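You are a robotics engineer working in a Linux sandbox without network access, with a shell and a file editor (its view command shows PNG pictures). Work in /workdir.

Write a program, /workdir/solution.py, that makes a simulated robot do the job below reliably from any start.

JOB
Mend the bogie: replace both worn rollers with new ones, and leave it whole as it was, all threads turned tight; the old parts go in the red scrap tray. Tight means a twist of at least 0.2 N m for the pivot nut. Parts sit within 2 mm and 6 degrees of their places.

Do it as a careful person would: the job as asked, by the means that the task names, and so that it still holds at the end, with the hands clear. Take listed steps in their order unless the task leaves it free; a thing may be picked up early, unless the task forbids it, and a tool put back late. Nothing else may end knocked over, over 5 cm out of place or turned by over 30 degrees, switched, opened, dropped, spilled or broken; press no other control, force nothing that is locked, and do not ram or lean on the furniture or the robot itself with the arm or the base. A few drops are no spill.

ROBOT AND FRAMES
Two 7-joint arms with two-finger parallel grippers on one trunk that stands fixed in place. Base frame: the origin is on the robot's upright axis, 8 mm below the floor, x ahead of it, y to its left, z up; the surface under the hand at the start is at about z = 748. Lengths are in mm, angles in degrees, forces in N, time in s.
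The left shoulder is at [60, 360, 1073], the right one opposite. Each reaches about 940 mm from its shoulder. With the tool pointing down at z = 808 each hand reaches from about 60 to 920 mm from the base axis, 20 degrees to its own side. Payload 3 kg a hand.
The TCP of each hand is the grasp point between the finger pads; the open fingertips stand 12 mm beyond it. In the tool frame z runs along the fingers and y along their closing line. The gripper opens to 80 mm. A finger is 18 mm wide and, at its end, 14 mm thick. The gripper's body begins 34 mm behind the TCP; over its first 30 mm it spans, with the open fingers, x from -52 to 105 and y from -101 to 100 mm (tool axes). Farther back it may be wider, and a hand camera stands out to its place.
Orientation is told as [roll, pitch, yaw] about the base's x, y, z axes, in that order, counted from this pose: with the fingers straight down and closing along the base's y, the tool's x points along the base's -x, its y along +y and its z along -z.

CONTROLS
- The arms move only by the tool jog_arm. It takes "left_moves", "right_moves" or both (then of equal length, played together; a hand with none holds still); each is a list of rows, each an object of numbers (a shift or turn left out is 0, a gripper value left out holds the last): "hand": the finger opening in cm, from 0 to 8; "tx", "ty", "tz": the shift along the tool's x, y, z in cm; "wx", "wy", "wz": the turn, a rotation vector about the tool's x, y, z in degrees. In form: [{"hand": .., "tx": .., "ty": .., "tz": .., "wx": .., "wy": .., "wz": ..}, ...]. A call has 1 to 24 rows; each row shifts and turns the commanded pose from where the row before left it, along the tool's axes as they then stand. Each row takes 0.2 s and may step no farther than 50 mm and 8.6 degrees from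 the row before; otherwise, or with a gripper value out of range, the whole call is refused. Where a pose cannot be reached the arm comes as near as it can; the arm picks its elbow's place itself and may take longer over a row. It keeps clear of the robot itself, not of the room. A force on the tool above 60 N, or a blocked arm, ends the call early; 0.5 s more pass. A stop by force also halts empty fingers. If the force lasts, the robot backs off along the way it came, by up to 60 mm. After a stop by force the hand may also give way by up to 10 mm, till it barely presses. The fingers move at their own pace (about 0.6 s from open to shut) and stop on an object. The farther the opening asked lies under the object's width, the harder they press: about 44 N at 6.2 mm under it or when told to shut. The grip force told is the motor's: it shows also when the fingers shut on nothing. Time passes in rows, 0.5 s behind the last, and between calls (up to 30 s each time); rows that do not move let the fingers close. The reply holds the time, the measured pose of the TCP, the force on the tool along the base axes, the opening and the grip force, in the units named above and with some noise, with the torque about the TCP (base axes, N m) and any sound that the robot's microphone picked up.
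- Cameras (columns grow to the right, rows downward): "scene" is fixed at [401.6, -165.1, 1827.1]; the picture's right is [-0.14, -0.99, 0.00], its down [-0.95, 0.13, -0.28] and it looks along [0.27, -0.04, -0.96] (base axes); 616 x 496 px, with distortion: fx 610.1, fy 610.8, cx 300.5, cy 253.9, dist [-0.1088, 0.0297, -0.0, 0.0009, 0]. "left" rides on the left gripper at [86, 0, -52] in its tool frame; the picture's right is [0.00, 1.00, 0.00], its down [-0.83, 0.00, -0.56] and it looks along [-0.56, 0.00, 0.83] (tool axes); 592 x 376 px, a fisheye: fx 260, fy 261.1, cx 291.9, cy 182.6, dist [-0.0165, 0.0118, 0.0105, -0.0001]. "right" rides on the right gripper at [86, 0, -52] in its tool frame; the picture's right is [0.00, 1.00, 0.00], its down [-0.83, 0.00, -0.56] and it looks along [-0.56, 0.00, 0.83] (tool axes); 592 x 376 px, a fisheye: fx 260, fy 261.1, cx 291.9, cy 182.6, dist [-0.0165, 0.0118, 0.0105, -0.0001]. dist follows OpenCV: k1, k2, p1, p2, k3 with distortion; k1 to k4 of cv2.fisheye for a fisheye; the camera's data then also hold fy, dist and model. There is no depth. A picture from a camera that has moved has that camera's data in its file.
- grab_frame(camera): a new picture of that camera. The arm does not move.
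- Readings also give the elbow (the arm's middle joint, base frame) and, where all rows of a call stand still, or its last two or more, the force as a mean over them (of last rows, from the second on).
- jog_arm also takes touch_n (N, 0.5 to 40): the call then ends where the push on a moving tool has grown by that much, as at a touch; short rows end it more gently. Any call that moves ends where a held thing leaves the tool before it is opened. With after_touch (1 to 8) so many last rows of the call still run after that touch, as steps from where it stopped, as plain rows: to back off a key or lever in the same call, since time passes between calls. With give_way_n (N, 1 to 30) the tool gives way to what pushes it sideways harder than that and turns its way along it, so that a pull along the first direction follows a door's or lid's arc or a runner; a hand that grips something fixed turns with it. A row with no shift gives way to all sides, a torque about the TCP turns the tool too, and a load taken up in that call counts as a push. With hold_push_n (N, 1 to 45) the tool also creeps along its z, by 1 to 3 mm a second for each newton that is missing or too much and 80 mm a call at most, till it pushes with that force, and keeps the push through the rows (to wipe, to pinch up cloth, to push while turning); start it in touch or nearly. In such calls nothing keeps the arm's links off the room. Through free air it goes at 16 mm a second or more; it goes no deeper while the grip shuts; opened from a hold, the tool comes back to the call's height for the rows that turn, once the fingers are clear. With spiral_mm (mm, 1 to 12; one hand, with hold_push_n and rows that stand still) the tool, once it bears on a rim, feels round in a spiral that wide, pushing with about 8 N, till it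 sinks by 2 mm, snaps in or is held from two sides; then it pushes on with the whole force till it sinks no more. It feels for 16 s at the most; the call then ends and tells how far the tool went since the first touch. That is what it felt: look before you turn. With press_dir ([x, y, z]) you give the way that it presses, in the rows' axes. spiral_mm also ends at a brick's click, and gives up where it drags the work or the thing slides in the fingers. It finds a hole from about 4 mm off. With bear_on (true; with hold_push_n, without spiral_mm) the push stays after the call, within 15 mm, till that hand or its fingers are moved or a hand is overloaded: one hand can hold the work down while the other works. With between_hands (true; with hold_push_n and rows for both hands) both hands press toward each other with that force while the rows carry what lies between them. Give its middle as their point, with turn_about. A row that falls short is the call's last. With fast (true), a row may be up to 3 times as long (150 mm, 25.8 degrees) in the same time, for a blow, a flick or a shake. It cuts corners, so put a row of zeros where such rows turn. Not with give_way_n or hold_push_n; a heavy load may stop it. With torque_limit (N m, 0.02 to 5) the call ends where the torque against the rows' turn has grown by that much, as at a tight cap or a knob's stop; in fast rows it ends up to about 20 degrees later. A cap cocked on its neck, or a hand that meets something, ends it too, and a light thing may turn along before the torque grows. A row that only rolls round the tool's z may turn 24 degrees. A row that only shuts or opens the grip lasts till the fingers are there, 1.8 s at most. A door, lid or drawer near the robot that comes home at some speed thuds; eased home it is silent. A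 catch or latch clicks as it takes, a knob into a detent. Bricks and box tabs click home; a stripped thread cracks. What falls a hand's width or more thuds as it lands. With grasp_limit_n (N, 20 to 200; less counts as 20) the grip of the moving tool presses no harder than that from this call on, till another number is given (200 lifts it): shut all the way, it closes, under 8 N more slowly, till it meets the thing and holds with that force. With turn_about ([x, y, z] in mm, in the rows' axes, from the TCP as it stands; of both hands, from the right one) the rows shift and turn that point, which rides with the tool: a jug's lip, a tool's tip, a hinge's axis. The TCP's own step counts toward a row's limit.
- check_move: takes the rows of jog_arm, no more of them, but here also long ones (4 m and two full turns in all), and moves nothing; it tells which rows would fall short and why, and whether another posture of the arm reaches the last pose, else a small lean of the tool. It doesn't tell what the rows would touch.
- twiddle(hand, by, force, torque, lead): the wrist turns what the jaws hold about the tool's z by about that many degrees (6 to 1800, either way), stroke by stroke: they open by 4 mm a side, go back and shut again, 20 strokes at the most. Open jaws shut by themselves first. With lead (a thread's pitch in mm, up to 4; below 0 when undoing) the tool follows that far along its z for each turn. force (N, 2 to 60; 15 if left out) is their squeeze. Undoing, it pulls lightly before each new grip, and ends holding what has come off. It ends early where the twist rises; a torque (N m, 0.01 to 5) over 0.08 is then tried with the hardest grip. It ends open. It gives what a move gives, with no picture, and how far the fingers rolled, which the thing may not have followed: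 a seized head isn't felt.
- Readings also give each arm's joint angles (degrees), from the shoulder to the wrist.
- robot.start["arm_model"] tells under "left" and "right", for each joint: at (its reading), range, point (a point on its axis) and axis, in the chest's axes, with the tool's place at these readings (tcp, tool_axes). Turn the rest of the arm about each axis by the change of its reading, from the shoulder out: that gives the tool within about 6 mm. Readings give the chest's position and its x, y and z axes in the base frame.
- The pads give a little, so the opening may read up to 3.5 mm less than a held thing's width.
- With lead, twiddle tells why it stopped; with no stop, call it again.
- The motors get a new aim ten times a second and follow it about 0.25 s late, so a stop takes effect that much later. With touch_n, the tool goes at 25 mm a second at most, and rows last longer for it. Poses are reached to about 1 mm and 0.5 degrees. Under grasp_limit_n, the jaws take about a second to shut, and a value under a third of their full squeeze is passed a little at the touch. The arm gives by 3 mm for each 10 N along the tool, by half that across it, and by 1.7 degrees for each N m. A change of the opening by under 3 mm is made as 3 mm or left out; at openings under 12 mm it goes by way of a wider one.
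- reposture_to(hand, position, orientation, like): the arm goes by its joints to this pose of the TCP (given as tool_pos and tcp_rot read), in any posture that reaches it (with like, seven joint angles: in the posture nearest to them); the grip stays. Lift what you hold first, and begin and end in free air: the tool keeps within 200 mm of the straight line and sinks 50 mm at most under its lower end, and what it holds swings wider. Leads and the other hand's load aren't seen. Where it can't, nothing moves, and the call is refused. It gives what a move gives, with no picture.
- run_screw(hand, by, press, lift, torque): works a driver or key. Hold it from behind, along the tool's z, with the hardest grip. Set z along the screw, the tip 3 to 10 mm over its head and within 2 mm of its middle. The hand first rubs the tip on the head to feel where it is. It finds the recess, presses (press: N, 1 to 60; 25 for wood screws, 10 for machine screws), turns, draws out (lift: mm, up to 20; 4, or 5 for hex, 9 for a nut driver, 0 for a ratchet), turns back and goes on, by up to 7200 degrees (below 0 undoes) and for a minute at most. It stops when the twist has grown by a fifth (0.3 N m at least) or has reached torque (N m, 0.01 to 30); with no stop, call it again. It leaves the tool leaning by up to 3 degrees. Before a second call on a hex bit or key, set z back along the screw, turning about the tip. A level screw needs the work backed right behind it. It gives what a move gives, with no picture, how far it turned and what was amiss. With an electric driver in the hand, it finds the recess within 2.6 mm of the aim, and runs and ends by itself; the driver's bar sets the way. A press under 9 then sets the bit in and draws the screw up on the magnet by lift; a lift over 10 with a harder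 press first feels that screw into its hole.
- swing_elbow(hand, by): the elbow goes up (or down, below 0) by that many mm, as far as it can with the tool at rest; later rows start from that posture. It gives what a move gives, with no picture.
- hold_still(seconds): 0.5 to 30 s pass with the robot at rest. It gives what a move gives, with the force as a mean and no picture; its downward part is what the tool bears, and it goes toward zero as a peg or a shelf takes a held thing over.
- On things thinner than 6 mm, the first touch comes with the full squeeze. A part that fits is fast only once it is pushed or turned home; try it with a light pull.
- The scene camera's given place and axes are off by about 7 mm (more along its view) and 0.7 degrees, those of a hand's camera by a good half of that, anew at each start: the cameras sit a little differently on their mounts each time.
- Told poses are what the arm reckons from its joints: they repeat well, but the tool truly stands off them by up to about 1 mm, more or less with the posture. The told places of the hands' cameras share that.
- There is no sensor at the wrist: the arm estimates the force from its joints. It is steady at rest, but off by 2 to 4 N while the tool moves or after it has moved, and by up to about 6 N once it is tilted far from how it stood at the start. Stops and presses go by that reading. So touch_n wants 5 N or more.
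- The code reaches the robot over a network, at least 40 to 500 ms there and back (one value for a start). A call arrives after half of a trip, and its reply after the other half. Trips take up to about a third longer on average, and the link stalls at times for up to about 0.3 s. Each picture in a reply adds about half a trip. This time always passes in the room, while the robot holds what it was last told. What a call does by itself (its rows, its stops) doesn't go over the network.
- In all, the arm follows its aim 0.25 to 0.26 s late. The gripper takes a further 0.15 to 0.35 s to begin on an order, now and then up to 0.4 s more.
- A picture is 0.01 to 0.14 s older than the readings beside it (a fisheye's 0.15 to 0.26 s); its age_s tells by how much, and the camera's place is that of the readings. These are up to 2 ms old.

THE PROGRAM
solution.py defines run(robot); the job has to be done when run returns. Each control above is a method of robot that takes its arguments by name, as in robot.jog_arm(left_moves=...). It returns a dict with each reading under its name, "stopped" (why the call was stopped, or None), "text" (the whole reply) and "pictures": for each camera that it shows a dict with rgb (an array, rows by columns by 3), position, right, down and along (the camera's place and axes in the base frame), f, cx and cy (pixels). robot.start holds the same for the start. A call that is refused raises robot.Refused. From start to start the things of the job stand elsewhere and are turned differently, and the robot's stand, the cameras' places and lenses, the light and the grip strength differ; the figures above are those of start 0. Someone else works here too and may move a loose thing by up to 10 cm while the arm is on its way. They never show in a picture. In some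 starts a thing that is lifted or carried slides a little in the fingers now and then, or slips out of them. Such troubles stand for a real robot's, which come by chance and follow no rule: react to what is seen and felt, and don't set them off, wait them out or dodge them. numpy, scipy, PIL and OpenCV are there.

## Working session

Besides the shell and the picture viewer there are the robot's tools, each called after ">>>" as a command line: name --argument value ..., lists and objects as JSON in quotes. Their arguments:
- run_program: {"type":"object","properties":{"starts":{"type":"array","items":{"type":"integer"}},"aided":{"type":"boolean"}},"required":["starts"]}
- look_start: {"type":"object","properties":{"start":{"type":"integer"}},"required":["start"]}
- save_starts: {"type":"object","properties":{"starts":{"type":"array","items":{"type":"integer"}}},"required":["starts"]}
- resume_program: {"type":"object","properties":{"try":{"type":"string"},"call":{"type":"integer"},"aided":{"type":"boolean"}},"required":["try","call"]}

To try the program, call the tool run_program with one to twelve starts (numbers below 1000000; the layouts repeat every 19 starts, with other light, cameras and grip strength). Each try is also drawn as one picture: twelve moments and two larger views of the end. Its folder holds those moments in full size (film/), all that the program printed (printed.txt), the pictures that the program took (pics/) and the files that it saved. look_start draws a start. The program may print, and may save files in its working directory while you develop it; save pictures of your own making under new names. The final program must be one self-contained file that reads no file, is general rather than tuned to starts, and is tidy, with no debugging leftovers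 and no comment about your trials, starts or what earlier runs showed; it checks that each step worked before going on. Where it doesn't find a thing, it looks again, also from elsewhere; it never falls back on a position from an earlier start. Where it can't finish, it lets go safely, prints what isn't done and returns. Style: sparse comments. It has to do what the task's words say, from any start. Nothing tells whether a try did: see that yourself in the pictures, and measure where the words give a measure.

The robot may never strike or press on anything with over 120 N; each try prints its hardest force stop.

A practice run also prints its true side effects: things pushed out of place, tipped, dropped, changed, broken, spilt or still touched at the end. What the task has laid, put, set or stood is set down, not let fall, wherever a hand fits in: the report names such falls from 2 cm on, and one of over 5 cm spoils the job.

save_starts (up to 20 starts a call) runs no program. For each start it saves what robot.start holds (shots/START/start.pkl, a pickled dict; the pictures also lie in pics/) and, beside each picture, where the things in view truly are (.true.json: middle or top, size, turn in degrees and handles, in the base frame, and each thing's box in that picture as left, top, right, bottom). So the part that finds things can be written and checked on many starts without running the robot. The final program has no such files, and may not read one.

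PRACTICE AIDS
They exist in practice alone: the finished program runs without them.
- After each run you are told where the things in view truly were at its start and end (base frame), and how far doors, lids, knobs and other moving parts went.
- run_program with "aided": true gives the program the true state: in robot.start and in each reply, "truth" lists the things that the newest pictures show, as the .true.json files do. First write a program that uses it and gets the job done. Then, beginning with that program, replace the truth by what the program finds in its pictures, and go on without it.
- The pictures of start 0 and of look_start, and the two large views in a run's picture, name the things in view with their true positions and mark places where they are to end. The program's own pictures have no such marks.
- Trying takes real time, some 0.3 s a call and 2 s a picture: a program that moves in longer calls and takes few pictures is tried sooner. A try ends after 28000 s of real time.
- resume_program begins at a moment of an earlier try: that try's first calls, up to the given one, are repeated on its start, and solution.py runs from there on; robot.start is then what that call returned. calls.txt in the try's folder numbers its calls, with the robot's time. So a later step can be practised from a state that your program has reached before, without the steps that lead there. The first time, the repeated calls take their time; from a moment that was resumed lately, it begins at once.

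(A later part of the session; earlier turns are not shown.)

```bash
cd /workdir; sed -n 1,400p dev/p5_job.py
```

```text
CRUISE = 200.0
CLIMB = 40.0
DETOURS = (150, 100), (170, 60), (115, 130), (190, 170)
WORK_AREA = (720, 0), (330, 640)

# Where an item is to go: poses() lists the choices, entry is how far it slides over a pin, watch is an item to be
# looked at first, toll weighs against a mere stop on the way, and hover is the room left for the fingers under it.
Goal = namedtuple("Goal", "poses reached entry watch toll hover", defaults=(0, None, 0, 0))


class Item:
    """A loose part. seats are its places on the bogie; lost means that pose is only where it was last known."""

    def __init__(self, part, pose, seats=(), seated=False):
        self.part, self.pose, self.seats, self.seated = part, pose, seats, seated
        self.lost = False
        self.missed_at = []


def variants(part, pose):
    """The poses that look the same as this one."""
    if part is PLATE:
        return [pose]
    spins = range(0, 360, 60 if part is NUT else 15)
    return [Pose(pose.p, pose.R @ flip @ spin(a)) for flip in (np.eye(3), UPSIDE_DOWN) for a in spins]


def finger_depth(tilt):
    return FINGERTIP * np.cos(np.radians(tilt)) + 10 * abs(np.sin(np.radians(tilt)))


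def standing_grips(part, cramped):
    if part.hull is ROLLER_HULL:
        yaws = range(0, 360, 5 if cramped else 15)
        tilts = range(-54, 43, 3) if cramped else (0, 10, 18, 25, 32, -25, -35, -48)
        return [Pose(UP * (23 if cramped else 18), aim(yaw, tilt)) for yaw in yaws for tilt in tilts]
    if part is PLATE:
        yaws, spots = (0, 180), [(x, 1.2) for x in ((0, -25, 25) if cramped else (0,))]
    else:
        yaws, spots = range(0, 360, 30 if cramped else 60), [(0, 2)] + [(0, 6)] * cramped
    return [Pose(vec(x, 0, gap + finger_depth(tilt) - part.height / 2), aim(yaw, tilt))
            for x, gap in spots for yaw in yaws for tilt in (range(-30, 31, 15) if cramped else (0,))]


def lying_grips(part, cramped):
    """Grips in axes with x along the hole and z up."""
    if part is PLATE:
        return [Pose(vec(0, y, 22), aim(yaw, tilt)) for y in (0, -25, 25) for yaw in (90, 270) for tilt in (0, -20, 20)]
    if part is NUT:
        ways = [Pose(vec(-tilt / 15, 0, max(4, finger_depth(tilt) - 11)), aim(0, tilt)) for tilt in (-48, 0, 27)]
    else:
        ways = [Pose(vec(x, 0, 2 + 0.4 * abs(x)), aim(0, tilt))
                for x, tilt in ((8, -55), (8, -40), (5, -20), (0, 0), (-5, 20), (-8, 35))]
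    if cramped:
        rolls = (0,) if part is NUT else (0, -15, 15, -30, 30)
        ways = [Pose(np.zeros(3), turn([roll, 0, 0])) @ way for way in ways for roll in rolls]
        ways += [Pose(UP * 0.3 * part.width, aim(90, tilt)) for tilt in range(-55, 36, 10)]
    return [Pose(np.zeros(3), spin(yaw)) @ way for way in ways for yaw in (0, 180)]


def grips(item, cramped=False):
    """Tool poses at which the jaws can close on the item; many more, and shallower, for a cramped place."""
    pose = righted(item.part, item.pose)
    if lean(pose.R) < 45:
        return [pose @ grip for grip in standing_grips(item.part, cramped)]
    return [Pose(pose.p, pose.R[:, [2, 0, 1]]) @ grip for grip in lying_grips(item.part, cramped)]


def presses(item):
    """Tool poses at which the shut fingers bear on top of the item."""
    part, (p, R) = item.part, item.pose
    top = np.max(part.hull[np.abs(part.hull[:, 0]) < 30] @ R[2])
    tips = [Pose(np.zeros(3), aim(yaw, tilt)) @ Pose(vec(-7 * np.sign(tilt), 0, -FINGERTIP), np.eye(3))
            for yaw in range(0, 360, 10) for tilt in range(-40, 41, 4)]
    aside = 25 * R[:, 0] if part is PLATE else 0.3 * part.height * R[:, 2] * [1, 1, 0]
    return [Pose(p + aside * k + UP * top + tip.p, tip.R) for k in (0, -1, 1) for tip in tips]


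def above(tool, distance):
    """The tool pose drawn back upward, square to its closing line."""
    way = UP - tool.R[:, 1] * tool.R[2, 1]
    return Pose(tool.p + way * distance / norm(way), tool.R)


def places_of(goals):
    return [(goal, pose) for goal in goals if not (goal.watch and goal.watch.lost) for pose in goal.poses()]


def leeway(part):
    """How far a part may have slid down in the jaws."""
    return 9 + part.height / 4


def seat_tolerance(entry):
    """How close to its seat a part must be to be let go; a long pin guides it the rest of the way."""
    return max(3, entry / 8)


def opening_for(part, cramped=False):
    return min(80, part.width + (12 if cramped else 25))


class Job:
    def __init__(self, robot):
        self.robot = robot
        readings = dict(robot.start)
        self.arms = [Arm(robot, hand, readings) for hand in ("left", "right")]
        self.bench = BENCH
        self.items = []
        self.main = self.bogie = self.map = None
        self.nut = self.plate = self.tray = None
        self.worn, self.new = [], []

    # Getting about

    @property
    def cruise(self):
        return self.bench + CRUISE

    def park(self, arm):
        if not arm.is_at(arm.home, 10):
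            self.fly(arm, arm.home)

    def fly(self, arm, goal, opening=None):
        arm.rise(self.cruise)
        if arm.is_twisted():
            arm.untwist()
        arm.move(goal.at_height(max(goal.p[2], self.cruise)), opening=opening)

    def safe_heights(self, arm, tools):
        """For each tool pose, the height at which the hand and its load clear what stands under them."""
        body = np.vstack([hand_points(arm.opening), *(arm.held.place(arm.load.part.hull * [k, k, 1]) for k in (1, 0.5))])
        solids, heights = np.array(self.solids()), []
        for tool in tools:
            points = np.vstack([tool.place(body), arm.wrist(tool) + WRIST_UNDERSIDE])
            ground = np.where(gaps(points, solids) < 8, solids[:, -1], self.bench).max(1)
            ground[self.map.room(points) < 15] = self.bench + STUD_TOP
            heights.append(tool.p[2] + np.max(ground - points[:, 2]) + leeway(arm.load.part))
        return np.array(heights)

    def low_way(self, arm, goal, via):
        level = arm.pose.p[2]
        poses = arm.path(goal.at_height(level), 20, [self.bogie.at_height(level).place(point) for point in via])
        floor = self.safe_heights(arm, poses)
        floor[[0, -1]] = np.maximum(floor[[0, -1]], [level, goal.p[2]])
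        floor, steps = ndimage.maximum_filter1d(floor, 3), np.arange(len(poses))
        return [pose.at_height(np.max(floor - CLIMB * np.abs(steps - k))) for k, pose in enumerate(poses)]

    def carry(self, arm, goal):
        """Takes the load to the goal with little height to fall; a roller goes round the front of the bogie."""
        part = arm.load.part
        ends = self.bogie.inverse().place(np.array([(tool @ arm.held).p for tool in (arm.pose, goal)]))
        sides = np.sign(ends[:, 0])
        at_pin = part.hull is ROLLER_HULL and np.hypot(*ends[:, :2].T).min() < PIN_OFFSET + 12
        turns = 0 if not at_pin else 2 if sides[0] != sides[1] else 1 if part is NEW else 0
        choices = [[vec(side * x, y, 0) for x, y in DETOURS] for side in sides[:turns]]
        way = min((self.low_way(arm, goal, via) for via in product(*choices)),
                  key=lambda poses: sum(((pose @ arm.held).p[2] - self.bench - part.height / 2) ** 2 for pose in poses))
        arm.rise(way[0].p[2])
        arm.pass_through(way[1:])

    def travel(self, arm, goal, opening=None, within=3.0):
        for other in self.arms:
            if other is not arm:
                self.park(other)
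        if apart(arm.pose, goal) > 12 or norm(rotvec(arm.pose.R.T @ goal.R)) > 12:
            self.fly(arm, goal, opening)
        if not arm.is_at(goal, within / 2):
            arm.move(goal, opening=opening, within=within)

    def nearest_arm(self, point):
        return min(self.arms, key=lambda arm: norm(arm.shoulder - point) + 100 * arm.is_at(arm.home, 10))

    def view_of(self, point, arm, swing=0, height=None):
        self.travel(arm, arm.viewpoint(point, height or self.cruise + 10 - point[2], swing), 80)
        return arm.look()

    def overview(self, attempt):
        """Pictures of the whole bench from both hands; each attempt takes them from elsewhere."""
        x, y, yaw = ((560, 260, -15), (620, 170, 10), (540, 440, -35))[attempt % 3]
        views = []
        for arm in self.arms:
            self.travel(arm, Pose(vec(x, y * arm.side, 1110), aim(yaw * arm.side, 15)), 80)
            views.append(arm.look())
        return views

    # Finding things

    def survey(self):
        for attempt in range(3):
            views = self.overview(attempt)
            ways = [way for dz in (-15, -5, 5) for way in rests(PLATE, BENCH + PLATE_TOP - PLATE.height + dz)]
            for match in search(PLATE, views, ways, WORK_AREA, loose_z=10)[:2]:
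                close = self.measure_bogie(match.pose) if match.contrast > 0.35 else None
                if close:
                    return self.take_stock(views + close)
        raise Trouble("the bogie cannot be found")

    def measure_bogie(self, plate):
        """Places the bogie and both hand cameras from close pictures of the side plate and one touch."""
        self.main, helper = sorted(self.arms, key=lambda arm: norm(arm.shoulder - plate.p))
        aside = [self.view_of(plate.p, helper, swing * helper.side, height) for swing, height in ((0, 150), (-35, 100))]
        views = [self.view_of(plate.p, self.main, 0, 140)]
        plate = fit(PLATE, plate, views, [10, 10, 6, 0, 0, 5], spans=(20, 14, 8, 5, 3))
        if agreement(PLATE, plate, views) < 0.45:
            return None
        plate = Pose(plate.p, spin(wrap(bearing(plate.R[:, 0]) - 90, 180) + 90))
        facing = bearing(plate.R[:, 0]) - 90
        for swing, height in ((-130, 105), (-90, 70), (-35, 70), (30, 70)):
            self.main.move(Pose(plate.p + UP * height, aim(facing + swing * self.main.side)), within=1.9)
            views.append(self.main.look())
            plate = fit(PLATE, plate, views, [5, 5, 8, 0, 0, 5], spans=(20, 14, 8, 5, 3, 3), calibrate=True)
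        if agreement(PLATE, plate, views) < 0.6:
            return None
        self.main.move(Pose(plate.p + UP * 40, aim(facing)), opening=46, within=1.9)
        if not self.main.creep(self.main.pose.raised(-40)):
            raise Trouble("the side plate cannot be felt")
        top = self.main.pose.p[2] - FINGERTIP
        self.main.rise(top + 60)
        if abs(top - plate.p[2] - PLATE.height / 2) > 8:
            raise Trouble("the side plate is not where it is seen")
        plate = plate.at_height(top - PLATE.height / 2)
        plate = fit(PLATE, plate, views, [5, 5, 0, 0, 0, 5], spans=(10, 6, 4, 3, 3), calibrate=True)
        fit(PLATE, plate, aside, [0.3, 0.3, 0.3, 0, 0, 0], spans=(20, 14, 8, 5, 3, 3), calibrate=True)
        self.bench = top - PLATE_TOP
        self.bogie = plate.at_height(self.bench)
        return views + aside

    def take_stock(self, views):
        bogie = self.bogie
        plate_seat = bogie.raised(PLATE_TOP - PLATE.height / 2)
        nut_seat = bogie.raised(PLATE_TOP + THREAD_LENGTH + NUT.height / 2)
        pins = [bogie @ Pose(vec(side * PIN_OFFSET, 0, ROLLER_SEAT + NEW.height / 2), np.eye(3)) for side in (-1, 1)]
        self.plate = Item(PLATE, plate_seat, [plate_seat], seated=True)
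        self.nut = Item(NUT, nut_seat, [nut_seat], seated=True)
        self.worn = [Item(WORN, pin, pins, seated=True) for pin in pins]
        self.tray = Item(TRAY, bogie)
        self.new = [Item(NEW, bogie, pins) for _ in pins]
        self.items = [self.plate, self.nut, *self.worn]
        self.map = BenchMap(views, self.bench, self.solids(), bogie.p)
        for item in (self.tray, *self.new):
            if not self.recognise(item, views[:2], WORK_AREA):
                self.comb_bench(item)
            self.items.append(item)
        self.new.sort(key=lambda item: -min(norm(item.pose.p - arm.shoulder) for arm in self.arms))
        self.map = BenchMap(views, self.bench, self.solids(), bogie.p)

    def solids(self, *without):
        known = [item for item in self.items if item not in without and not item.lost
                 and all(arm.load is not item for arm in self.arms)]
        return frame_solids(self.bogie) + [s for item in known for s in solids_of(item.part, item.pose)]

    def in_tray(self, pose, margin=0):
        return bool(np.all(np.abs(self.tray.pose.inverse().place(pose.p)[:2]) < TRAY_HALF - margin))

    def is_free(self, item, pose):
        """Whether no part of the same shape is known to be there."""
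        return all(apart(other.pose, pose) > 40 for other in self.items
                   if other is not item and not other.lost and other.part.hull is item.part.hull)

    def recognise(self, item, views, area):
        """Seeks the item on its seats and in an area of the bench; in three views, however it may have fallen."""
        part, solids = item.part, self.solids(item)
        for view in views:
            view.solids = solids
        for seat in item.seats:
            if self.is_free(item, seat) and sits_at(part, seat, views):
                item.pose, item.seated, item.lost = seat, True, False
                return True

        def possible(point):
            return self.may_hold(item, point) and not inside(point[None], solids)[0]

        matches = search(part, views, rests(part, self.bench), area, possible)
        if len(views) > 2 and part is not TRAY:
            if part is not NUT:
                matches += search(part, views, leans(part, self.bench), area, possible)
            for level in (25, PLATE_TOP):
                matches += search(part, views, rests(part, self.bench + level), (self.bogie.p[:2], (90, 90)))
        for _, agreed, score, pose in sorted(matches, key=lambda match: -match.merit):
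            if len(views) < 3 and part is not TRAY and self.in_tray(pose):
                pose = fit(part, pose.raised(TRAY_FLOOR), views, sliding(part, pose, 10))
                agreed = agreement(part, pose, views)
            plain = agreed > 0.58 and score > 0.2 if part is NUT and len(views) > 2 else agreed > 0.45 and score > 0.3
            if plain and self.may_hold(item, pose.p) and self.has_room(part, pose, solids) and self.is_free(item, pose):
                item.pose, item.seated, item.lost = righted(part, pose), False, False
                if part is PLATE and item.pose.R[:, 0] @ self.bogie.R[:, 0] < 0:
                    item.pose = Pose(pose.p, item.pose.R @ spin(180))
                return True
        return False

    def may_hold(self, item, point):
        """Whether the item can be there: one that has been found before can only have moved to bare bench."""
        if sum(norm((point - place.p)[:2]) < 15 for place in item.missed_at) > 1:
            return False
        return self.map.room(point) > -12 if item in self.items else self.map.holds(point)

    def has_room(self, part, pose, solids):
        outline = pose.place(part.hull)
        underside = outline[:, 2].min()
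        if part is NUT and inside(pose.at_height(underside + 4).p[None], solids, 6)[0]:
            return False
        return inside(outline, solids, -3).mean() < 0.2 and underside > self.bench - 6

    def comb_bench(self, item):
        for attempt in range(3):
            if self.recognise(item, self.overview(attempt), WORK_AREA):
                return
        item.missed_at.clear()
        raise Trouble(f"the {item.part.name} cannot be found")

    def find(self, item):
        """Looks for an item from three sides where it was last known, and then wherever an overview shows it."""
        for _ in range(6):
            spot, item.lost = item.pose.at_height(self.bench), True
            arm = self.nearest_arm(spot.p)
            views = [self.view_of(spot.p, arm, swing * arm.side) for swing in (-80, 0, 80)]
            if not self.recognise(item, views, (spot.p[:2], (250, 250))):
                item.missed_at.append(spot)
                self.comb_bench(item)
            elif apart(spot, item.pose) < 80:
                return

    def follow(self, item, view):
        """Updates the item's pose from a picture; tells whether it still lies about where it was."""
        before, view.solids = item.pose, self.solids(item)
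        pose = fit(item.part, before, [view], sliding(item.part, before, 6), spans=(12, 8, 5, 3, 3))
        if agreement(item.part, pose, [view]) < (0.55 if item.part is NUT else 0.4):
            item.lost = True
            raise Trouble(f"the {item.part.name} is no longer where it was")
        item.pose = pose
        return apart(before, pose) < 10 and norm(rotvec(before.R.T @ pose.R)) < 10

    # Choosing grips and places

    def effort(self, arm, tool, hand, solids, slack=0):
        """How awkward a tool pose is; infinite if it is out of reach or the hand would hit something."""
        stretches = arm.stretch(tool), arm.stretch(tool.at_height(self.cruise))
        if max(stretches) > LONGEST_STRETCH + slack or min(stretches) < SHORTEST_STRETCH - 5 * slack:
            return np.inf
        if abs(arm.roll(tool)) > 145 + slack or tool.R[2, 2] > -0.5 or abs(tool.R[2, 1]) > 0.55:
            return np.inf
        points = np.vstack([tool.place(hand), arm.wrist(tool) + WRIST_UNDERSIDE])
        low = points[points[:, 2] < max(points[:, 2].min(), self.bench + STUD_TOP) + 20]
        clearance = np.maximum(gaps(low, solids), 4 * (low[:, 2:] - np.array(solids)[:, -1])).min(0)
        if clearance.min() < 3 - slack or low[:, 2].min() < self.bench + 0.5 - slack:
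            return np.inf
        room = np.min(self.map.room(points) + 0.25 * (points[:, 2] - self.bench))
        mishaps = sum(apart(pose, tool) < 30 and norm(rotvec(pose.R.T @ tool.R)) < 20 for pose in arm.mishaps)
        posture = lean(tool.R) / 12 + 6 * abs(tool.R[2, 1]) + ((arm.roll(tool) - 25) / 90) ** 2
        squeeze = np.sum(np.maximum(0, 22 - clearance) ** 2) / 60 + max(0, 20 - room) / 6
        return posture + squeeze + max(0, max(stretches) - 660) / 15 + 10 * mishaps

    def best_place(self, arm, item, held, places, slack=0):
        """The least effort, with its goal and pose, among (goal, pose) pairs."""
        hand, solids, to_tool = hand_points(opening_for(item.part)), self.solids(item), held.inverse()
        options = [(goal.toll + self.effort(arm, pose @ to_tool, hand, solids, slack), goal, pose) for goal, pose in places]
        return min(options, key=lambda option: option[0], default=(np.inf, None, None))

    def best_grip(self, item, places):
        """The arm, grip and opening that suit both the place where the item lies and one of the others."""
        solids, least, best = self.solids(item), np.inf, None
        for cramped in (False, True):
            opening = opening_for(item.part, cramped)
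            hand = hand_points(opening)
            options = [(self.effort(arm, grip, hand, solids) + 3 * cramped + apart(grip, item.pose) ** 2 / 50, arm, grip)
                       for grip in grips(item, cramped) for arm in self.arms]
            for effort, arm, grip in sorted(options, key=lambda option: option[0])[:150]:
                if effort < least:
                    worthwhile = [(goal, pose) for goal, pose in places if effort + goal.toll < least]
                    effort += self.best_place(arm, item, grip.inverse() @ item.pose, worthwhile)[0]
                if effort < least:
                    least, best = effort, (arm, grip, opening)
            if least < 12:
                break
        return best

    def best_drag(self, item):
        """The arm, the press and the shift that slide the item to a more open place."""
        outline, solids, hand = item.pose.place(item.part.hull), self.solids(item), hand_points(0)
        walls = [s for s in solids if s[-1] > outline[:, 2].min() + 3]
        snags, room = inside(outline, walls, -1).sum(), min(0, self.map.room(outline).min() - 5)

        def passable(shift):
            return inside(outline + shift, walls, -2).sum() <= snags and self.map.room(outline + shift).min() >= room

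        rolls = item.part.hull is ROLLER_HULL and lean(item.pose.R) > 45
        headings = circle(1, count=2 if rolls else 24) @ spin(bearing(item.pose.R[:, 2])).T
        shifts = [shift for heading in headings for shift in takewhile(passable, np.outer(range(5, 150, 5), heading))]
        shifts = np.array([np.zeros(3)] + [shift for shift in shifts if norm(shift) > 22])
        gains = self.appeal(item, item.pose.p + shifts, walls)[0]
        starts = [(self.effort(arm, press, hand, solids), arm, press) for press in presses(item) for arm in self.arms]
        starts = sorted(starts, key=lambda start: start[0])[:24]
        for k in takewhile(bool, np.argsort(-gains)):
            options = [(effort + max(self.effort(arm, Pose(press.p + shifts[k] * share, press.R), hand, solids)
                                     for share in np.linspace(0.1, 1, 7)), arm, press) for effort, arm, press in starts]
            effort, arm, press = min(options, key=lambda option: option[0])
            if effort < np.inf:
                return arm, press, shifts[k]
        return None
```

```bash
cd /workdir; sed -n 400,780p dev/p5_job.py; cat dev/build.sh; cat dev/util.py dev/lib.py dev/cams.py
```

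```text
        return None

    def appeal(self, item, points, solids):
        """How well each point of the bench suits the item, and the room there; a roller's should suit both arms."""
        room = np.minimum(gaps(points, solids).min(1), self.map.room(points) - 30) - size_of(item.part)
        arms = self.arms if item.part.hull is ROLLER_HULL else [self.main]
        reach = np.max([np.linalg.norm((points - arm.shoulder)[:, :2], axis=1) for arm in arms], 0)
        distance = np.linalg.norm((points - self.bogie.p)[:, :2], axis=1)
        return np.minimum(room, 70) - 0.15 * distance - np.maximum(reach - 700, 0) / len(arms) ** 2, room

    def free_spots(self, item, count=3):
        points = self.bogie.p + lattice((-300, 0), (-300, 300), (0, 0), step=20)
        merit, room = self.appeal(item, points, self.solids(item))
        spots = []
        for k in np.argsort(-merit):
            if room[k] > 5 and len(spots) < count and all(norm(points[k] - spot) > 50 for spot in spots):
                spots.append(points[k])
        return spots

    def on_bench(self, item, tips=(0, 180), toll=0, hover=0):
        def poses():
            ways = [resting(item.part, spin(yaw) @ turn([tip, 0, 0]), hover) for yaw in range(0, 360, 30) for tip in tips]
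            return [Pose(spot + way.p, way.R) for spot in self.free_spots(item) for way in ways]

        def reached():
            return lean(item.pose.R) < 5 and item.pose.p[2] < self.bench + item.part.height / 2 + 3

        return Goal(poses, reached, toll=toll, hover=hover)

    def stops(self, item, toll=0):
        """Ways to set the item down for a new grip, the handiest first."""
        stops = [self.on_bench(item, toll=toll)]
        if item.part.hull is not ROLLER_HULL:
            stops.append(self.on_bench(item, (0, 15, 165, 180), toll + 10, hover=7))
        if item.part is PLATE:
            return stops + [self.on_bench(item, (60, 120), toll + 40, hover=1)]
        return stops + [self.on_bench(item, (90,), toll + 40)]

    def into_tray(self, item):
        def poses():
            z = TRAY_FLOOR + (WORN.height - TRAY.height) / 2
            grid = [*product((-52, 52), (0, -25, 25)), *product((-63, 63), (-38, 38))]
            spots = [self.tray.pose @ Pose(vec(x, y, z), np.eye(3)) for x, y in grid]
            others = [other.pose for other in self.items if other is not item and other is not self.tray]
            room = [min(apart(spot, other) for other in others) for spot in spots]
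            spots = [spot for spot, r in zip(spots, room) if r >= min(90, max(room))][:6:2]
            return [pose for spot in spots for pose in variants(WORN, spot)]

        def reached():
            return self.in_tray(item.pose, 25) and item.pose.p[2] < self.bench + TRAY_FLOOR + 38

        return Goal(poses, reached, watch=self.tray)

    def onto_bogie(self, item):
        def poses():
            return [pose for seat in item.seats if self.is_free(item, seat) for pose in variants(item.part, seat)]

        top = PLATE_TOP if item.part is NEW else STUD_TOP
        entry = self.bench + top - (item.seats[0].p[2] - item.part.height / 2)
        return Goal(poses, lambda: item.seated, entry)

    # Moving parts

    def transfer(self, item, goal):
        """Brings the item to the goal, by way of the bench if one grip does not suit both places or gave trouble."""
        troubles, toll, regrip = [], 8, False
        for _ in range(24):
            stops = self.stops(item, toll)
            arm = next((arm for arm in self.arms if arm.load is item), None)
            try:
                if not arm:
                    for sought in (goal.watch, item):
                        if sought and sought.lost:
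                            self.find(sought)
                    if goal.reached():
                        return
                    regrip = item.part is not WORN and lean(item.pose.R) > 5
                    arm = self.pick(item, stops if regrip else [goal] + stops)
                if arm:
                    regrip |= apart(arm.pose, arm.pose @ arm.held) > 18
                    self.put(arm, stops if regrip else [goal] + stops)
                    toll += 15
            except Trouble as trouble:
                troubles.append(str(trouble))
                regrip = True
                self.recover()
                if troubles.count(str(trouble)) > 4:
                    break
        raise Trouble(f"the {item.part.name} could not be brought to its place ({'; '.join(set(troubles))})")

    def recover(self):
        """Opens empty hands and lifts both clear, even if a load is lost on the way."""
        for arm in self.arms:
            for _ in range(3):
                with suppress(Trouble):
                    if not arm.load:
                        arm.jaws(max(arm.opening, 50))
                    arm.rise(self.safe_heights(arm, [arm.pose])[0] if arm.load else self.cruise, 20)
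                    if arm.is_twisted():
                        arm.rise(self.cruise)
                        arm.untwist()
                    break

    def approach(self, arm, item, tool, opening):
        """Goes to just above a tool pose at the item, keeping an eye on it; returns that pose, or None if it moved."""
        arm.target, relative = tool, item.pose.inverse() @ tool
        if not item.seated:
            back = (self.cruise - tool.p[2]) / tool.R[2, 2] * (lean(tool.R) < 40)
            lookout = Pose(tool.p + tool.R[:, 2] * back, tool.R).at_height(self.cruise)
            self.travel(arm, arm.within_reach(lookout, LONGEST_STRETCH), 80)
            if not self.follow(item, arm.look()):
                return None
        self.travel(arm, above(item.pose @ relative, 55), opening or 80, within=1.9)
        if not item.seated and not self.follow(item, arm.look()):
            return None
        tool = item.pose @ relative
        arm.move(above(tool, 42), opening=opening, within=1.5)
        return tool

    def pick(self, item, goals):
        """Takes the item and returns the arm, or None if the item has moved instead."""
        if item is self.nut and item.seated:
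            return self.unscrew()
        part, item.pose = item.part, righted(item.part, item.pose)
        plan = self.best_grip(item, places_of(goals))
        if not plan:
            return self.drag(item)
        arm, grip, opening = plan
        grip = self.approach(arm, item, grip, opening)
        if not grip:
            return None
        if arm.creep(grip) and arm.pose.p[2] > grip.p[2] + 2.5:
            item.lost = not item.seated
            raise arm.mishap(f"the fingers touched something on the way to the {part.name}")
        in_sight = part is not NUT and not item.seated and lean(item.pose.R) < 5
        if in_sight and not self.follow(item, arm.look()):
            return None
        arm.jaws(0)
        width = part.height if abs(grip.R[:, 1] @ item.pose.R[:, 2]) > 0.7 else part.width
        if not 0.85 * width - 2 < arm.opening < width + 5:
            arm.jaws(opening)
            item.lost = True
            raise arm.mishap(f"the jaws did not close on the {part.name}")
        self.lift(arm, item)
        return arm

    def drag(self, item):
        """Slides an item that cannot be gripped where it lies, with the shut fingers on top of it."""
        plan = None if item.seated else self.best_drag(item)
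        if not plan:
            item.lost = True
            item.missed_at.append(item.pose)
            raise Trouble(f"no hand can get at the {item.part.name}")
        arm, press, shift = plan
        press = self.approach(arm, item, press, 0)
        if press:
            item.lost = True
            arm.jaws(0)
            force = 6 + item.part.height / 5
            arm.creep(press, touch=6)
            arm.bear_down([STILL] * 8, force)
            if not arm.is_at(press, 12):
                raise arm.mishap(f"the {item.part.name} cannot be felt")
            arm.bear_down(arm.rows(Pose(arm.pose.p + shift, arm.pose.R), 7), force)
            arm.rise(arm.pose.p[2] + 30, 10)

    def lift(self, arm, item):
        held = arm.pose.inverse() @ item.pose
        arm.load, arm.held, arm.span = item, Pose(held.p * [1, 0, 1], held.R), arm.opening
        item.seated = False
        arm.rise(self.safe_heights(arm, [arm.pose])[0], 10)

    def check_grip(self, arm):
        """Measures how far the load has slid in the jaws and, if that does not fit, tipped; returns the picture."""
        part, held, tool, view = arm.load.part, arm.held, arm.pose, arm.look()
        twist, best = float(part is PLATE), 0.38
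        slides = [(0, z, 0) for z in range(-part.height // 10, part.height // 2 + 1, 2 + part.height // 15)]
        tips = product((-9, 0, 9), (0, 9), range(-24, 25, 12))
        for offsets, freedom, doubt in ((slides, [0.3 if part is NUT else 0.7, 0.3, 4, 0.1, 0.1, twist], 0),
                                        (tips, [4, 0.4, 4, 0.5, 6, 3 * twist], 0.17)):
            starts = [tool @ Pose(vec(x, 0, z), turn([0, pitch, 0])) @ held for x, z, pitch in [(0, 0, 0), *offsets]]
            fits = [fit(part, start, [view], freedom, tool.R, spans=(14, 10, 6, 4, 3)) for start in starts]
            scores = [agreement(part, pose, [view]) - doubt for pose in fits]
            scores[0] += 0.05
            if max(scores) > best:
                best, arm.held = max(scores), tool.inverse() @ fits[int(np.argmax(scores))]
            if best > 0.65 or part is NUT:
                break
        return view

    def press_home(self, arm, seat, entry):
        """Pushes the load down its pin while it sinks; if it stands on the pin's end, circles to find the way in."""
        before = np.inf
        while 1.5 < arm.load_over(seat) < before - 3:
            before = arm.load_over(seat)
            arm.bear_down([STILL] * 6, 14)
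        if arm.load_over(seat) > 3:
            self.check_grip(arm)
        if arm.load_over(seat) > seat_tolerance(entry):
            arm.bear_down([STILL] * 4, 12, spiral_mm=5 if arm.load_over(seat) > entry - 6 else 2)

    def put(self, arm, goals):
        item = arm.load
        self.check_grip(arm)
        effort, goal, pose = self.best_place(arm, item, arm.held, places_of(goals), slack=3)
        if effort == np.inf:
            raise Trouble(f"there is no place for the {item.part.name}")
        arm.target = pose @ arm.held.inverse()
        lookout = goal.entry + leeway(item.part) + TRAY.height * bool(goal.watch)
        self.carry(arm, arm.target.raised(lookout))
        view = self.check_grip(arm)
        if self.best_place(arm, item, arm.held, [(goal, pose)], slack=6)[0] == np.inf:
            return
        if goal.watch:
            view.screens.append((arm.pose @ arm.held).place(item.part.hull))
            view.open = view.open_pixels()
            if not self.follow(goal.watch, view):
                return
        tool = pose @ arm.held.inverse()
        if not arm.is_at(tool.raised(lookout), 1.0):
            arm.move(tool.raised(lookout), within=1.0)
        touched = arm.creep(tool.raised(-8 - goal.hover))
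        if goal.entry:
            self.press_home(arm, pose, goal.entry)
        slack = seat_tolerance(goal.entry) if goal.entry else 6 + goal.hover
        if abs(arm.load_over(pose)) > slack:
            self.check_grip(arm)
        if not touched or abs(arm.load_over(pose)) > slack:
            raise arm.mishap(f"the {item.part.name} did not come to rest where it should")
        item.pose = pose if goal.entry else Pose((arm.pose @ arm.held).p, pose.R).at_height(pose.p[2])
        item.seated, arm.load = bool(goal.entry), None
        arm.jaws(opening_for(item.part))
        arm.rise(arm.pose.p[2] + 25, 8)
        arm.rise(arm.pose.p[2] + 40)
        if goal.hover:
            item.lost = True
        elif not item.seated:
            self.follow(item, arm.look())
        elif item is not self.nut:
            item.lost = not sits_at(item.part, pose, [arm.look()])

    # The nut

    def see_nut(self):
        """Looks at the nut on the stud and returns its gap above the side plate."""
        arm, stud = self.main, self.bogie.raised(PLATE_TOP + NUT.height / 2)
        for swing in (-90, -30, -130):
            facing = bearing(stud.R[:, 0]) - 90
            self.travel(arm, Pose(stud.p + UP * 58, aim(facing + swing * arm.side)), 50, within=1.9)
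            views = [arm.look()]
            fits = [fit(NUT, Pose(stud.p + UP * gap, spin(yaw)), views, [0.3, 0.3, 3, 0, 0, 10], spans=(4, 3, 3))
                    for gap in range(0, 16, 3) for yaw in range(0, 60, 12)]
            pose = max(fits, key=lambda pose: agreement(NUT, pose, views))
            pose = fit(NUT, pose, views, [0.3, 0.3, 3, 0, 0, 10], spans=(3, 3, 3, 3))
            if agreement(NUT, pose, views) > 0.62:
                self.nut.pose = stud.at_height(max(pose.p[2], stud.p[2]))._replace(R=pose.R)
                return pose.p[2] - stud.p[2]
        self.nut.lost = True
        raise Trouble("the nut is not seen on the stud")

    def straddle_nut(self, above=1.0):
        """Sets the open jaws round the flats of the nut on the stud."""
        arm = self.main
        grip = min(grips(self.nut), key=lambda grip: abs(arm.roll(grip))).raised(above)
        arm.move(grip.raised(25), opening=44, within=1.5)
        arm.creep(grip)
        if not arm.is_at(grip, 3):
            raise Trouble("the fingers do not get round the nut")
        if apart(arm.pose, grip) > 0.6:
            arm.move(grip, within=0.8)

    def draw_nut(self):
        """Pulls lightly at the straddled nut and lifts it away if it is off its thread."""
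        arm, start = self.main, self.main.pose
        arm.jaws(0)
        if not 21 < arm.opening < 30 or arm.creep(start.raised(8), touch=10):
            arm.move(start, opening=44)
            return False
        self.nut.pose = Pose(arm.pose.p - UP * 8, spin(yaw_of(arm.pose.R) + 30 * (arm.opening > 26.5)))
        self.lift(arm, self.nut)
        return True

    def unscrew(self):
        arm = self.main
        for _ in range(6):
            gap = self.see_nut()
            self.straddle_nut()
            if gap > THREAD_LENGTH - 1.5 and self.draw_nut():
                return arm
            stopped = arm.call("twiddle", hand=arm.hand, by=-1800, force=45, lead=-2) or ""
            if "come off" in stopped and self.draw_nut():
                return arm
            if "too hard" in stopped and gap > THREAD_LENGTH / 2:
                arm.call("twiddle", hand=arm.hand, by=180, force=25, lead=2, torque=0.3)
            arm.jaws(44)
            arm.rise(arm.pose.p[2] + 30)
        raise Trouble("the nut does not come off")

    def nut_holds(self):
        """Turns the nut with the hardest grip; a tight one stays, and its corners spread the jaws."""
        arm = self.main
        self.straddle_nut(0)
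        arm.jaws(0)
        on_flats = arm.opening
        arm.jog([{"wz": 2.0}] * 10 + [STILL] * 2)
        spread = arm.opening - on_flats
        arm.jaws(44)
        arm.rise(arm.pose.p[2] + 30)
        return spread > 1.2

    def tighten(self):
        arm = self.main
        for _ in range(10):
            try:
                self.transfer(self.nut, self.onto_bogie(self.nut))
                gap = self.see_nut()
                if gap < 1.5 and self.nut_holds():
                    return
                if gap < 1.5:
                    self.see_nut()
                self.straddle_nut(2.5 if gap < 7 else 1.0)
                arm.call("twiddle", hand=arm.hand, by=1800, force=25, lead=2, torque=0.4)
                arm.jaws(44)
                arm.rise(arm.pose.p[2] + 30)
            except Trouble:
                self.recover()
        raise Trouble("the nut does not get tight")

    # The job

    def open_bogie(self):
        for item in (self.nut, self.plate):
            self.transfer(item, self.on_bench(item))

    def scrap_rollers(self):
        for item in self.worn:
            self.transfer(item, self.into_tray(item))

    def rebuild(self):
        for item in (*self.new, self.plate):
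            self.transfer(item, self.onto_bogie(item))

    def check_tray(self):
        view = self.view_of(self.tray.pose.p, self.nearest_arm(self.tray.pose.p))
        for item in (self.tray, *self.worn):
            with suppress(Trouble):
                self.follow(item, view)
        self.scrap_rollers()

    def steps(self):
        return [("find the bogie and the parts", self.survey),
                ("take off the nut and the side plate", self.open_bogie),
                ("put the worn rollers in the tray", self.scrap_rollers),
                ("fit the new rollers and the side plate", self.rebuild),
                ("fit the nut and turn it tight", self.tighten),
                ("check the scrap tray", self.check_tray)]

    def withdraw(self):
        for arm in self.arms:
            try:
                if arm.load:
                    self.put(arm, self.stops(arm.load))
                self.park(arm)
            except Trouble as trouble:
                print(f"The {arm.hand} arm could not withdraw: {trouble}")


def run(robot):
    job = Job(robot)
    steps = job.steps()
    try:
        while steps:
            steps[0][1]()
            steps.pop(0)
        print("The bogie is mended.")
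    except Trouble as trouble:
        print(f"Stopped because {trouble}. Not done: {'; '.join(name for name, _ in steps)}.")
    job.withdraw()
cd /workdir; cat dev/p[0-9]_*.py > solution.py; [ "$1" = final ] || cat dev/trace.py >> solution.py; python3 -m py_compile solution.py && wc -l solution.py
import pickle,json,glob,time
def draw(view,items,sc=2,mask=False):
    im=np.ascontiguousarray(view.lens['rgb'][:,:,::-1]).copy()
    im=np.clip(im*(120/np.median(im)),0,255).astype(np.uint8)
    if mask: im[view.open==0]=im[view.open==0]//2+np.array([60,0,60],np.uint8)
    im=cv2.resize(im,None,fx=sc,fy=sc,interpolation=cv2.INTER_CUBIC)
    for part,pose in items:
        P,n=contour(part,pose,view); uv=(view.project(pose.place(P))+0.5)*sc-0.5
        for u in uv: cv2.circle(im,tuple(int(round(x)) for x in u),1 if sc>1 else 0,(0,255,0),-1)
    return im
def crop(im,view,p,w,h,sc=2):
    u,v=(view.project(p)*sc).astype(int); u=np.clip(u,w//2,im.shape[1]-w//2); v=np.clip(v,h//2,im.shape[0]-h//2)
    return im[v-h//2:v+h//2,u-w//2:u+w//2].copy()
def label(im,t):
    cv2.putText(im,t,(3,14),0,0.5,(0,0,0),3); cv2.putText(im,t,(3,14),0,0.5,(0,255,255),1); return im
def sheet(ims,cols,path='v/a.png'):
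    ims=list(ims)
    while len(ims)%cols: ims.append(ims[0]*0)
    cv2.imwrite(path,np.vstack([np.hstack(ims[k:k+cols]) for k in range(0,len(ims),cols)]))
def pics(run):
    L=pickle.load(open(run+'/log.pkl','rb')); out=[]; last=None
    for n,k,o in L:
        if n=='grab_frame': out.append((k['camera'],o['pictures'][k['camera']],o.get('truth'),last))
        elif 'left_tool_pos' in o: last=o
    return out
def truths(ps,name):
    T={}
    for p in ps:
        for t in p[2]:
            if t['name']==name: T[tuple(t.get('centre',t.get('top')))]=t
    return list(T.values())
def tool(last,h): return Pose(np.array(last[h+'_tool_pos']),Rotation.from_euler('xyz',last[h+'_tcp_rot'],degrees=True).as_matrix()@FINGERS_DOWN)
def mkview(p,M):
    if p[0]=='scene': return View(p[1],M[p[0]])
    t=tool(p[3],p[0])
    return View(p[1],M[p[0]],[t.place(lattice(*box,step=200)) for box in HAND_BAR+finger_boxes(p[3][p[0]+'_gripper_width'])])
np.set_printoptions(precision=2,suppress=True,linewidth=200)
import glob
for f in sorted(glob.glob('/workdir/dev/p[0-9]_*.py'))+['/workdir/dev/util.py']: exec(compile(open(f).read(),f,'exec'))
import sys; sys.path.insert(0,'dev')
from lib import *
import os
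rows=[]
for d in sorted(os.listdir('shots'),key=int):
    st=pickle.load(open(f'shots/{d}/start.pkl','rb'))
    for h in('left','right'):
        p=st['pictures'][h]; v=View(p,np.zeros(6)); uv=v.project(lattice((540,700),(-400,400),(740,740),step=8)); uv=uv[v.shows(uv)&(uv[:,1]<240)]
        if len(uv)<100: continue
        im=p['rgb'].astype(np.float32); x=v.sample(cv2.blur(im,(5,5)),uv); c=np.median(np.log((x[:,[0,2]]+.5)/(x[:,[1]]+.5)),0); L=np.median(x[:,1])
        g=im.mean(2); nz=np.median(np.abs(v.sample(g-cv2.GaussianBlur(g,(0,0),2),uv,cv2.INTER_NEAREST)))*1.48/L*100
        a=cv2.GaussianBlur(g,(0,0),0.6); b=cv2.GaussianBlur(g,(0,0),2); ga,gb=(np.hypot(*np.gradient(q))[40:330,100:490] for q in(a,b))
        rows.append((int(d),h[0],*c,L,nz,np.percentile(ga,99.7)/np.percentile(gb,99.7)))
A=np.array([r[2:] for r in rows]); print(len(rows))
for k,n in enumerate(['r/g','b/g','level','noise%','sharp']):
    o=np.argsort(A[:,k]); print(n,np.percentile(A[:,k],[5,50,95]),' low:',' '.join('%d%s=%.2f'%(*rows[i][:2],A[i,k]) for i in o[:7]),' high:',' '.join('%d%s=%.2f'%(*rows[i][:2],A[i,k]) for i in o[-7:]))
```

```bash
cd /workdir; cat dev/ed.py; cat dev/find_test.py | head -40; cat shots/182/pics/*left.true.json | head -c 2500; ls shots/182 shots/182/pics; ls runs 2>/dev/null | tail -5; ls
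```

```text
def sub(f,a,b):
    f='/workdir/dev/'+f; s=open(f).read(); assert s.count(a)==1,(f,a,s.count(a)); open(f,'w').write(s.replace(a,b))
def between(f,a,b,new):
    f='/workdir/dev/'+f; s=open(f).read(); i=s.index(a); j=s.index(b,i) if b else len(s); open(f,'w').write(s[:i]+new+s[j:])
import sys; sys.path.insert(0,'dev')
from lib import *
import lib,re
class R: pass
def job_of(run):
    ps=pics(run); st=pickle.load(open(run+'/state.pkl','rb')); M=st['mounts']; M['scene']=np.zeros(6)
    r=R(); r.start=pickle.load(open('shots/0/start.pkl','rb')); j=Job(r); j.bogie=Pose(*st['bogie']); j.bench=j.bogie.p[2]
    j.main=min(j.arms,key=lambda a:norm(a.shoulder-j.bogie.p))
    V=[mkview(p,M) for p in ps[:9]]; j.take_stock(V[:2]+V[4:9]+V[2:4]); return j,ps,M
if __name__=='__main__':
  out=[]
  for run in sorted(glob.glob('runs/017_*'))[int(sys.argv[1])::2]:
    j,ps,M=job_of(run)
    for n in sorted(int(re.findall(r'items(\d+)',f)[0]) for f in glob.glob(run+'/items*.pkl')):
        L=pickle.load(open(run+'/items%d.pkl'%n,'rb'))
        for i,(nm,pose,lost,seated,me) in zip(j.items,L):
            i.pose=Pose(*pose); i.lost=lost; i.seated=seated
            if me: item=i
        if len(sys.argv)>2 and sys.argv[2] not in item.part.name: continue
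        V=[mkview(p,M) for p in ps[n-4:n-1]]; spot=item.pose; t0=time.time()
        ok=j.recognise(item,V,(spot.p[:2],(250,250))); dt=time.time()-t0
        c=[t for p in ps[n-1:n-5:-1] for t in p[2] if t['name']==item.part.name and all(o is item or o.lost or o.part is not item.part or norm(o.pose.p-t['centre'])>12 for o in j.items)]
        t=c[0] if c else None
        s='%s #%d %s d%s'%(run[14:],n,item.part.name[:4],t and '%.0f'%norm((spot.p-t['centre'])[:2]))
        if ok: s+=' %s err %s lean %.0f/%s z%.0f ag%.2f co%.2f'%('SEAT' if item.seated else '',t and (item.pose.p-t['centre']).round(0).astype(int),lean(item.pose.R),t and min(t['tilt'],180-t['tilt']),item.pose.p[2]-j.bench,agreement(item.part,item.pose,V,135),contrast(item.part,item.pose,V)[0])
        else: s+=' NONE'
        print(s,'%.0fs'%dt,flush=True)
        if ok: out.append((run,n,[(tuple(i.pose),i.lost,i.seated,i is item) for i in j.items]))
  if len(sys.argv)<3: pickle.dump(out,open('dev/found%s.pkl'%sys.argv[1],'wb'))
{"time_s": 0.0, "things": [{"name": "side plate", "centre": [760.0, -116.0, 839.0], "size": [130.0, 46.0, 10.0], "yaw": -94.0, "tilt": 0, "foot_top_z": [834.0, 844.0], "box": [108, 130, 172, 159]}, {"name": "new roller", "centre": [651.0, -13.0, 765.0], "size": [58.0, 58.0, 60.0], "yaw": -66.0, "tilt": 0, "foot_top_z": [735.0, 795.0], "box": [173, 47, 219, 90]}, {"name": "new roller", "centre": [764.0, 181.0, 765.0], "size": [58.0, 58.0, 60.0], "yaw": 65.0, "tilt": 0, "foot_top_z": [735.0, 795.0], "box": [293, 105, 327, 147]}, {"name": "pivot nut", "centre": [760.0, -116.0, 854.0], "size": [29.0, 25.0, 15.0], "yaw": -16.0, "tilt": 0, "foot_top_z": [846.0, 861.0], "box": [126, 140, 143, 159]}, {"name": "worn roller", "centre": [764.0, -68.0, 803.0], "size": [58.0, 58.0, 60.0], "yaw": -94.0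, "tilt": 0, "foot_top_z": [773.0, 833.0], "box": [150, 115, 189, 159]}, {"name": "worn roller", "centre": [756.0, -164.0, 803.0], "size": [58.0, 58.0, 60.0], "yaw": -94.0, "tilt": 0, "foot_top_z": [773.0, 833.0], "box": [107, 115, 147, 157]}, {"name": "red scrap tray", "top": [758.0, -337.0, 739.0], "size": [192.0, 142.0], "yaw": -94.0}]}shots/182:
pics
start.pkl

shots/182/pics:
000_left.json
000_left.png
000_left.true.json
000_right.json
000_right.png
000_right.true.json
000_scene.json
000_scene.png
000_scene.true.json
029_start48
029_start49
029_start50
029_start51
029_start52
__pycache__
dev
pics
runs
shots
solution.py
start0
v
```

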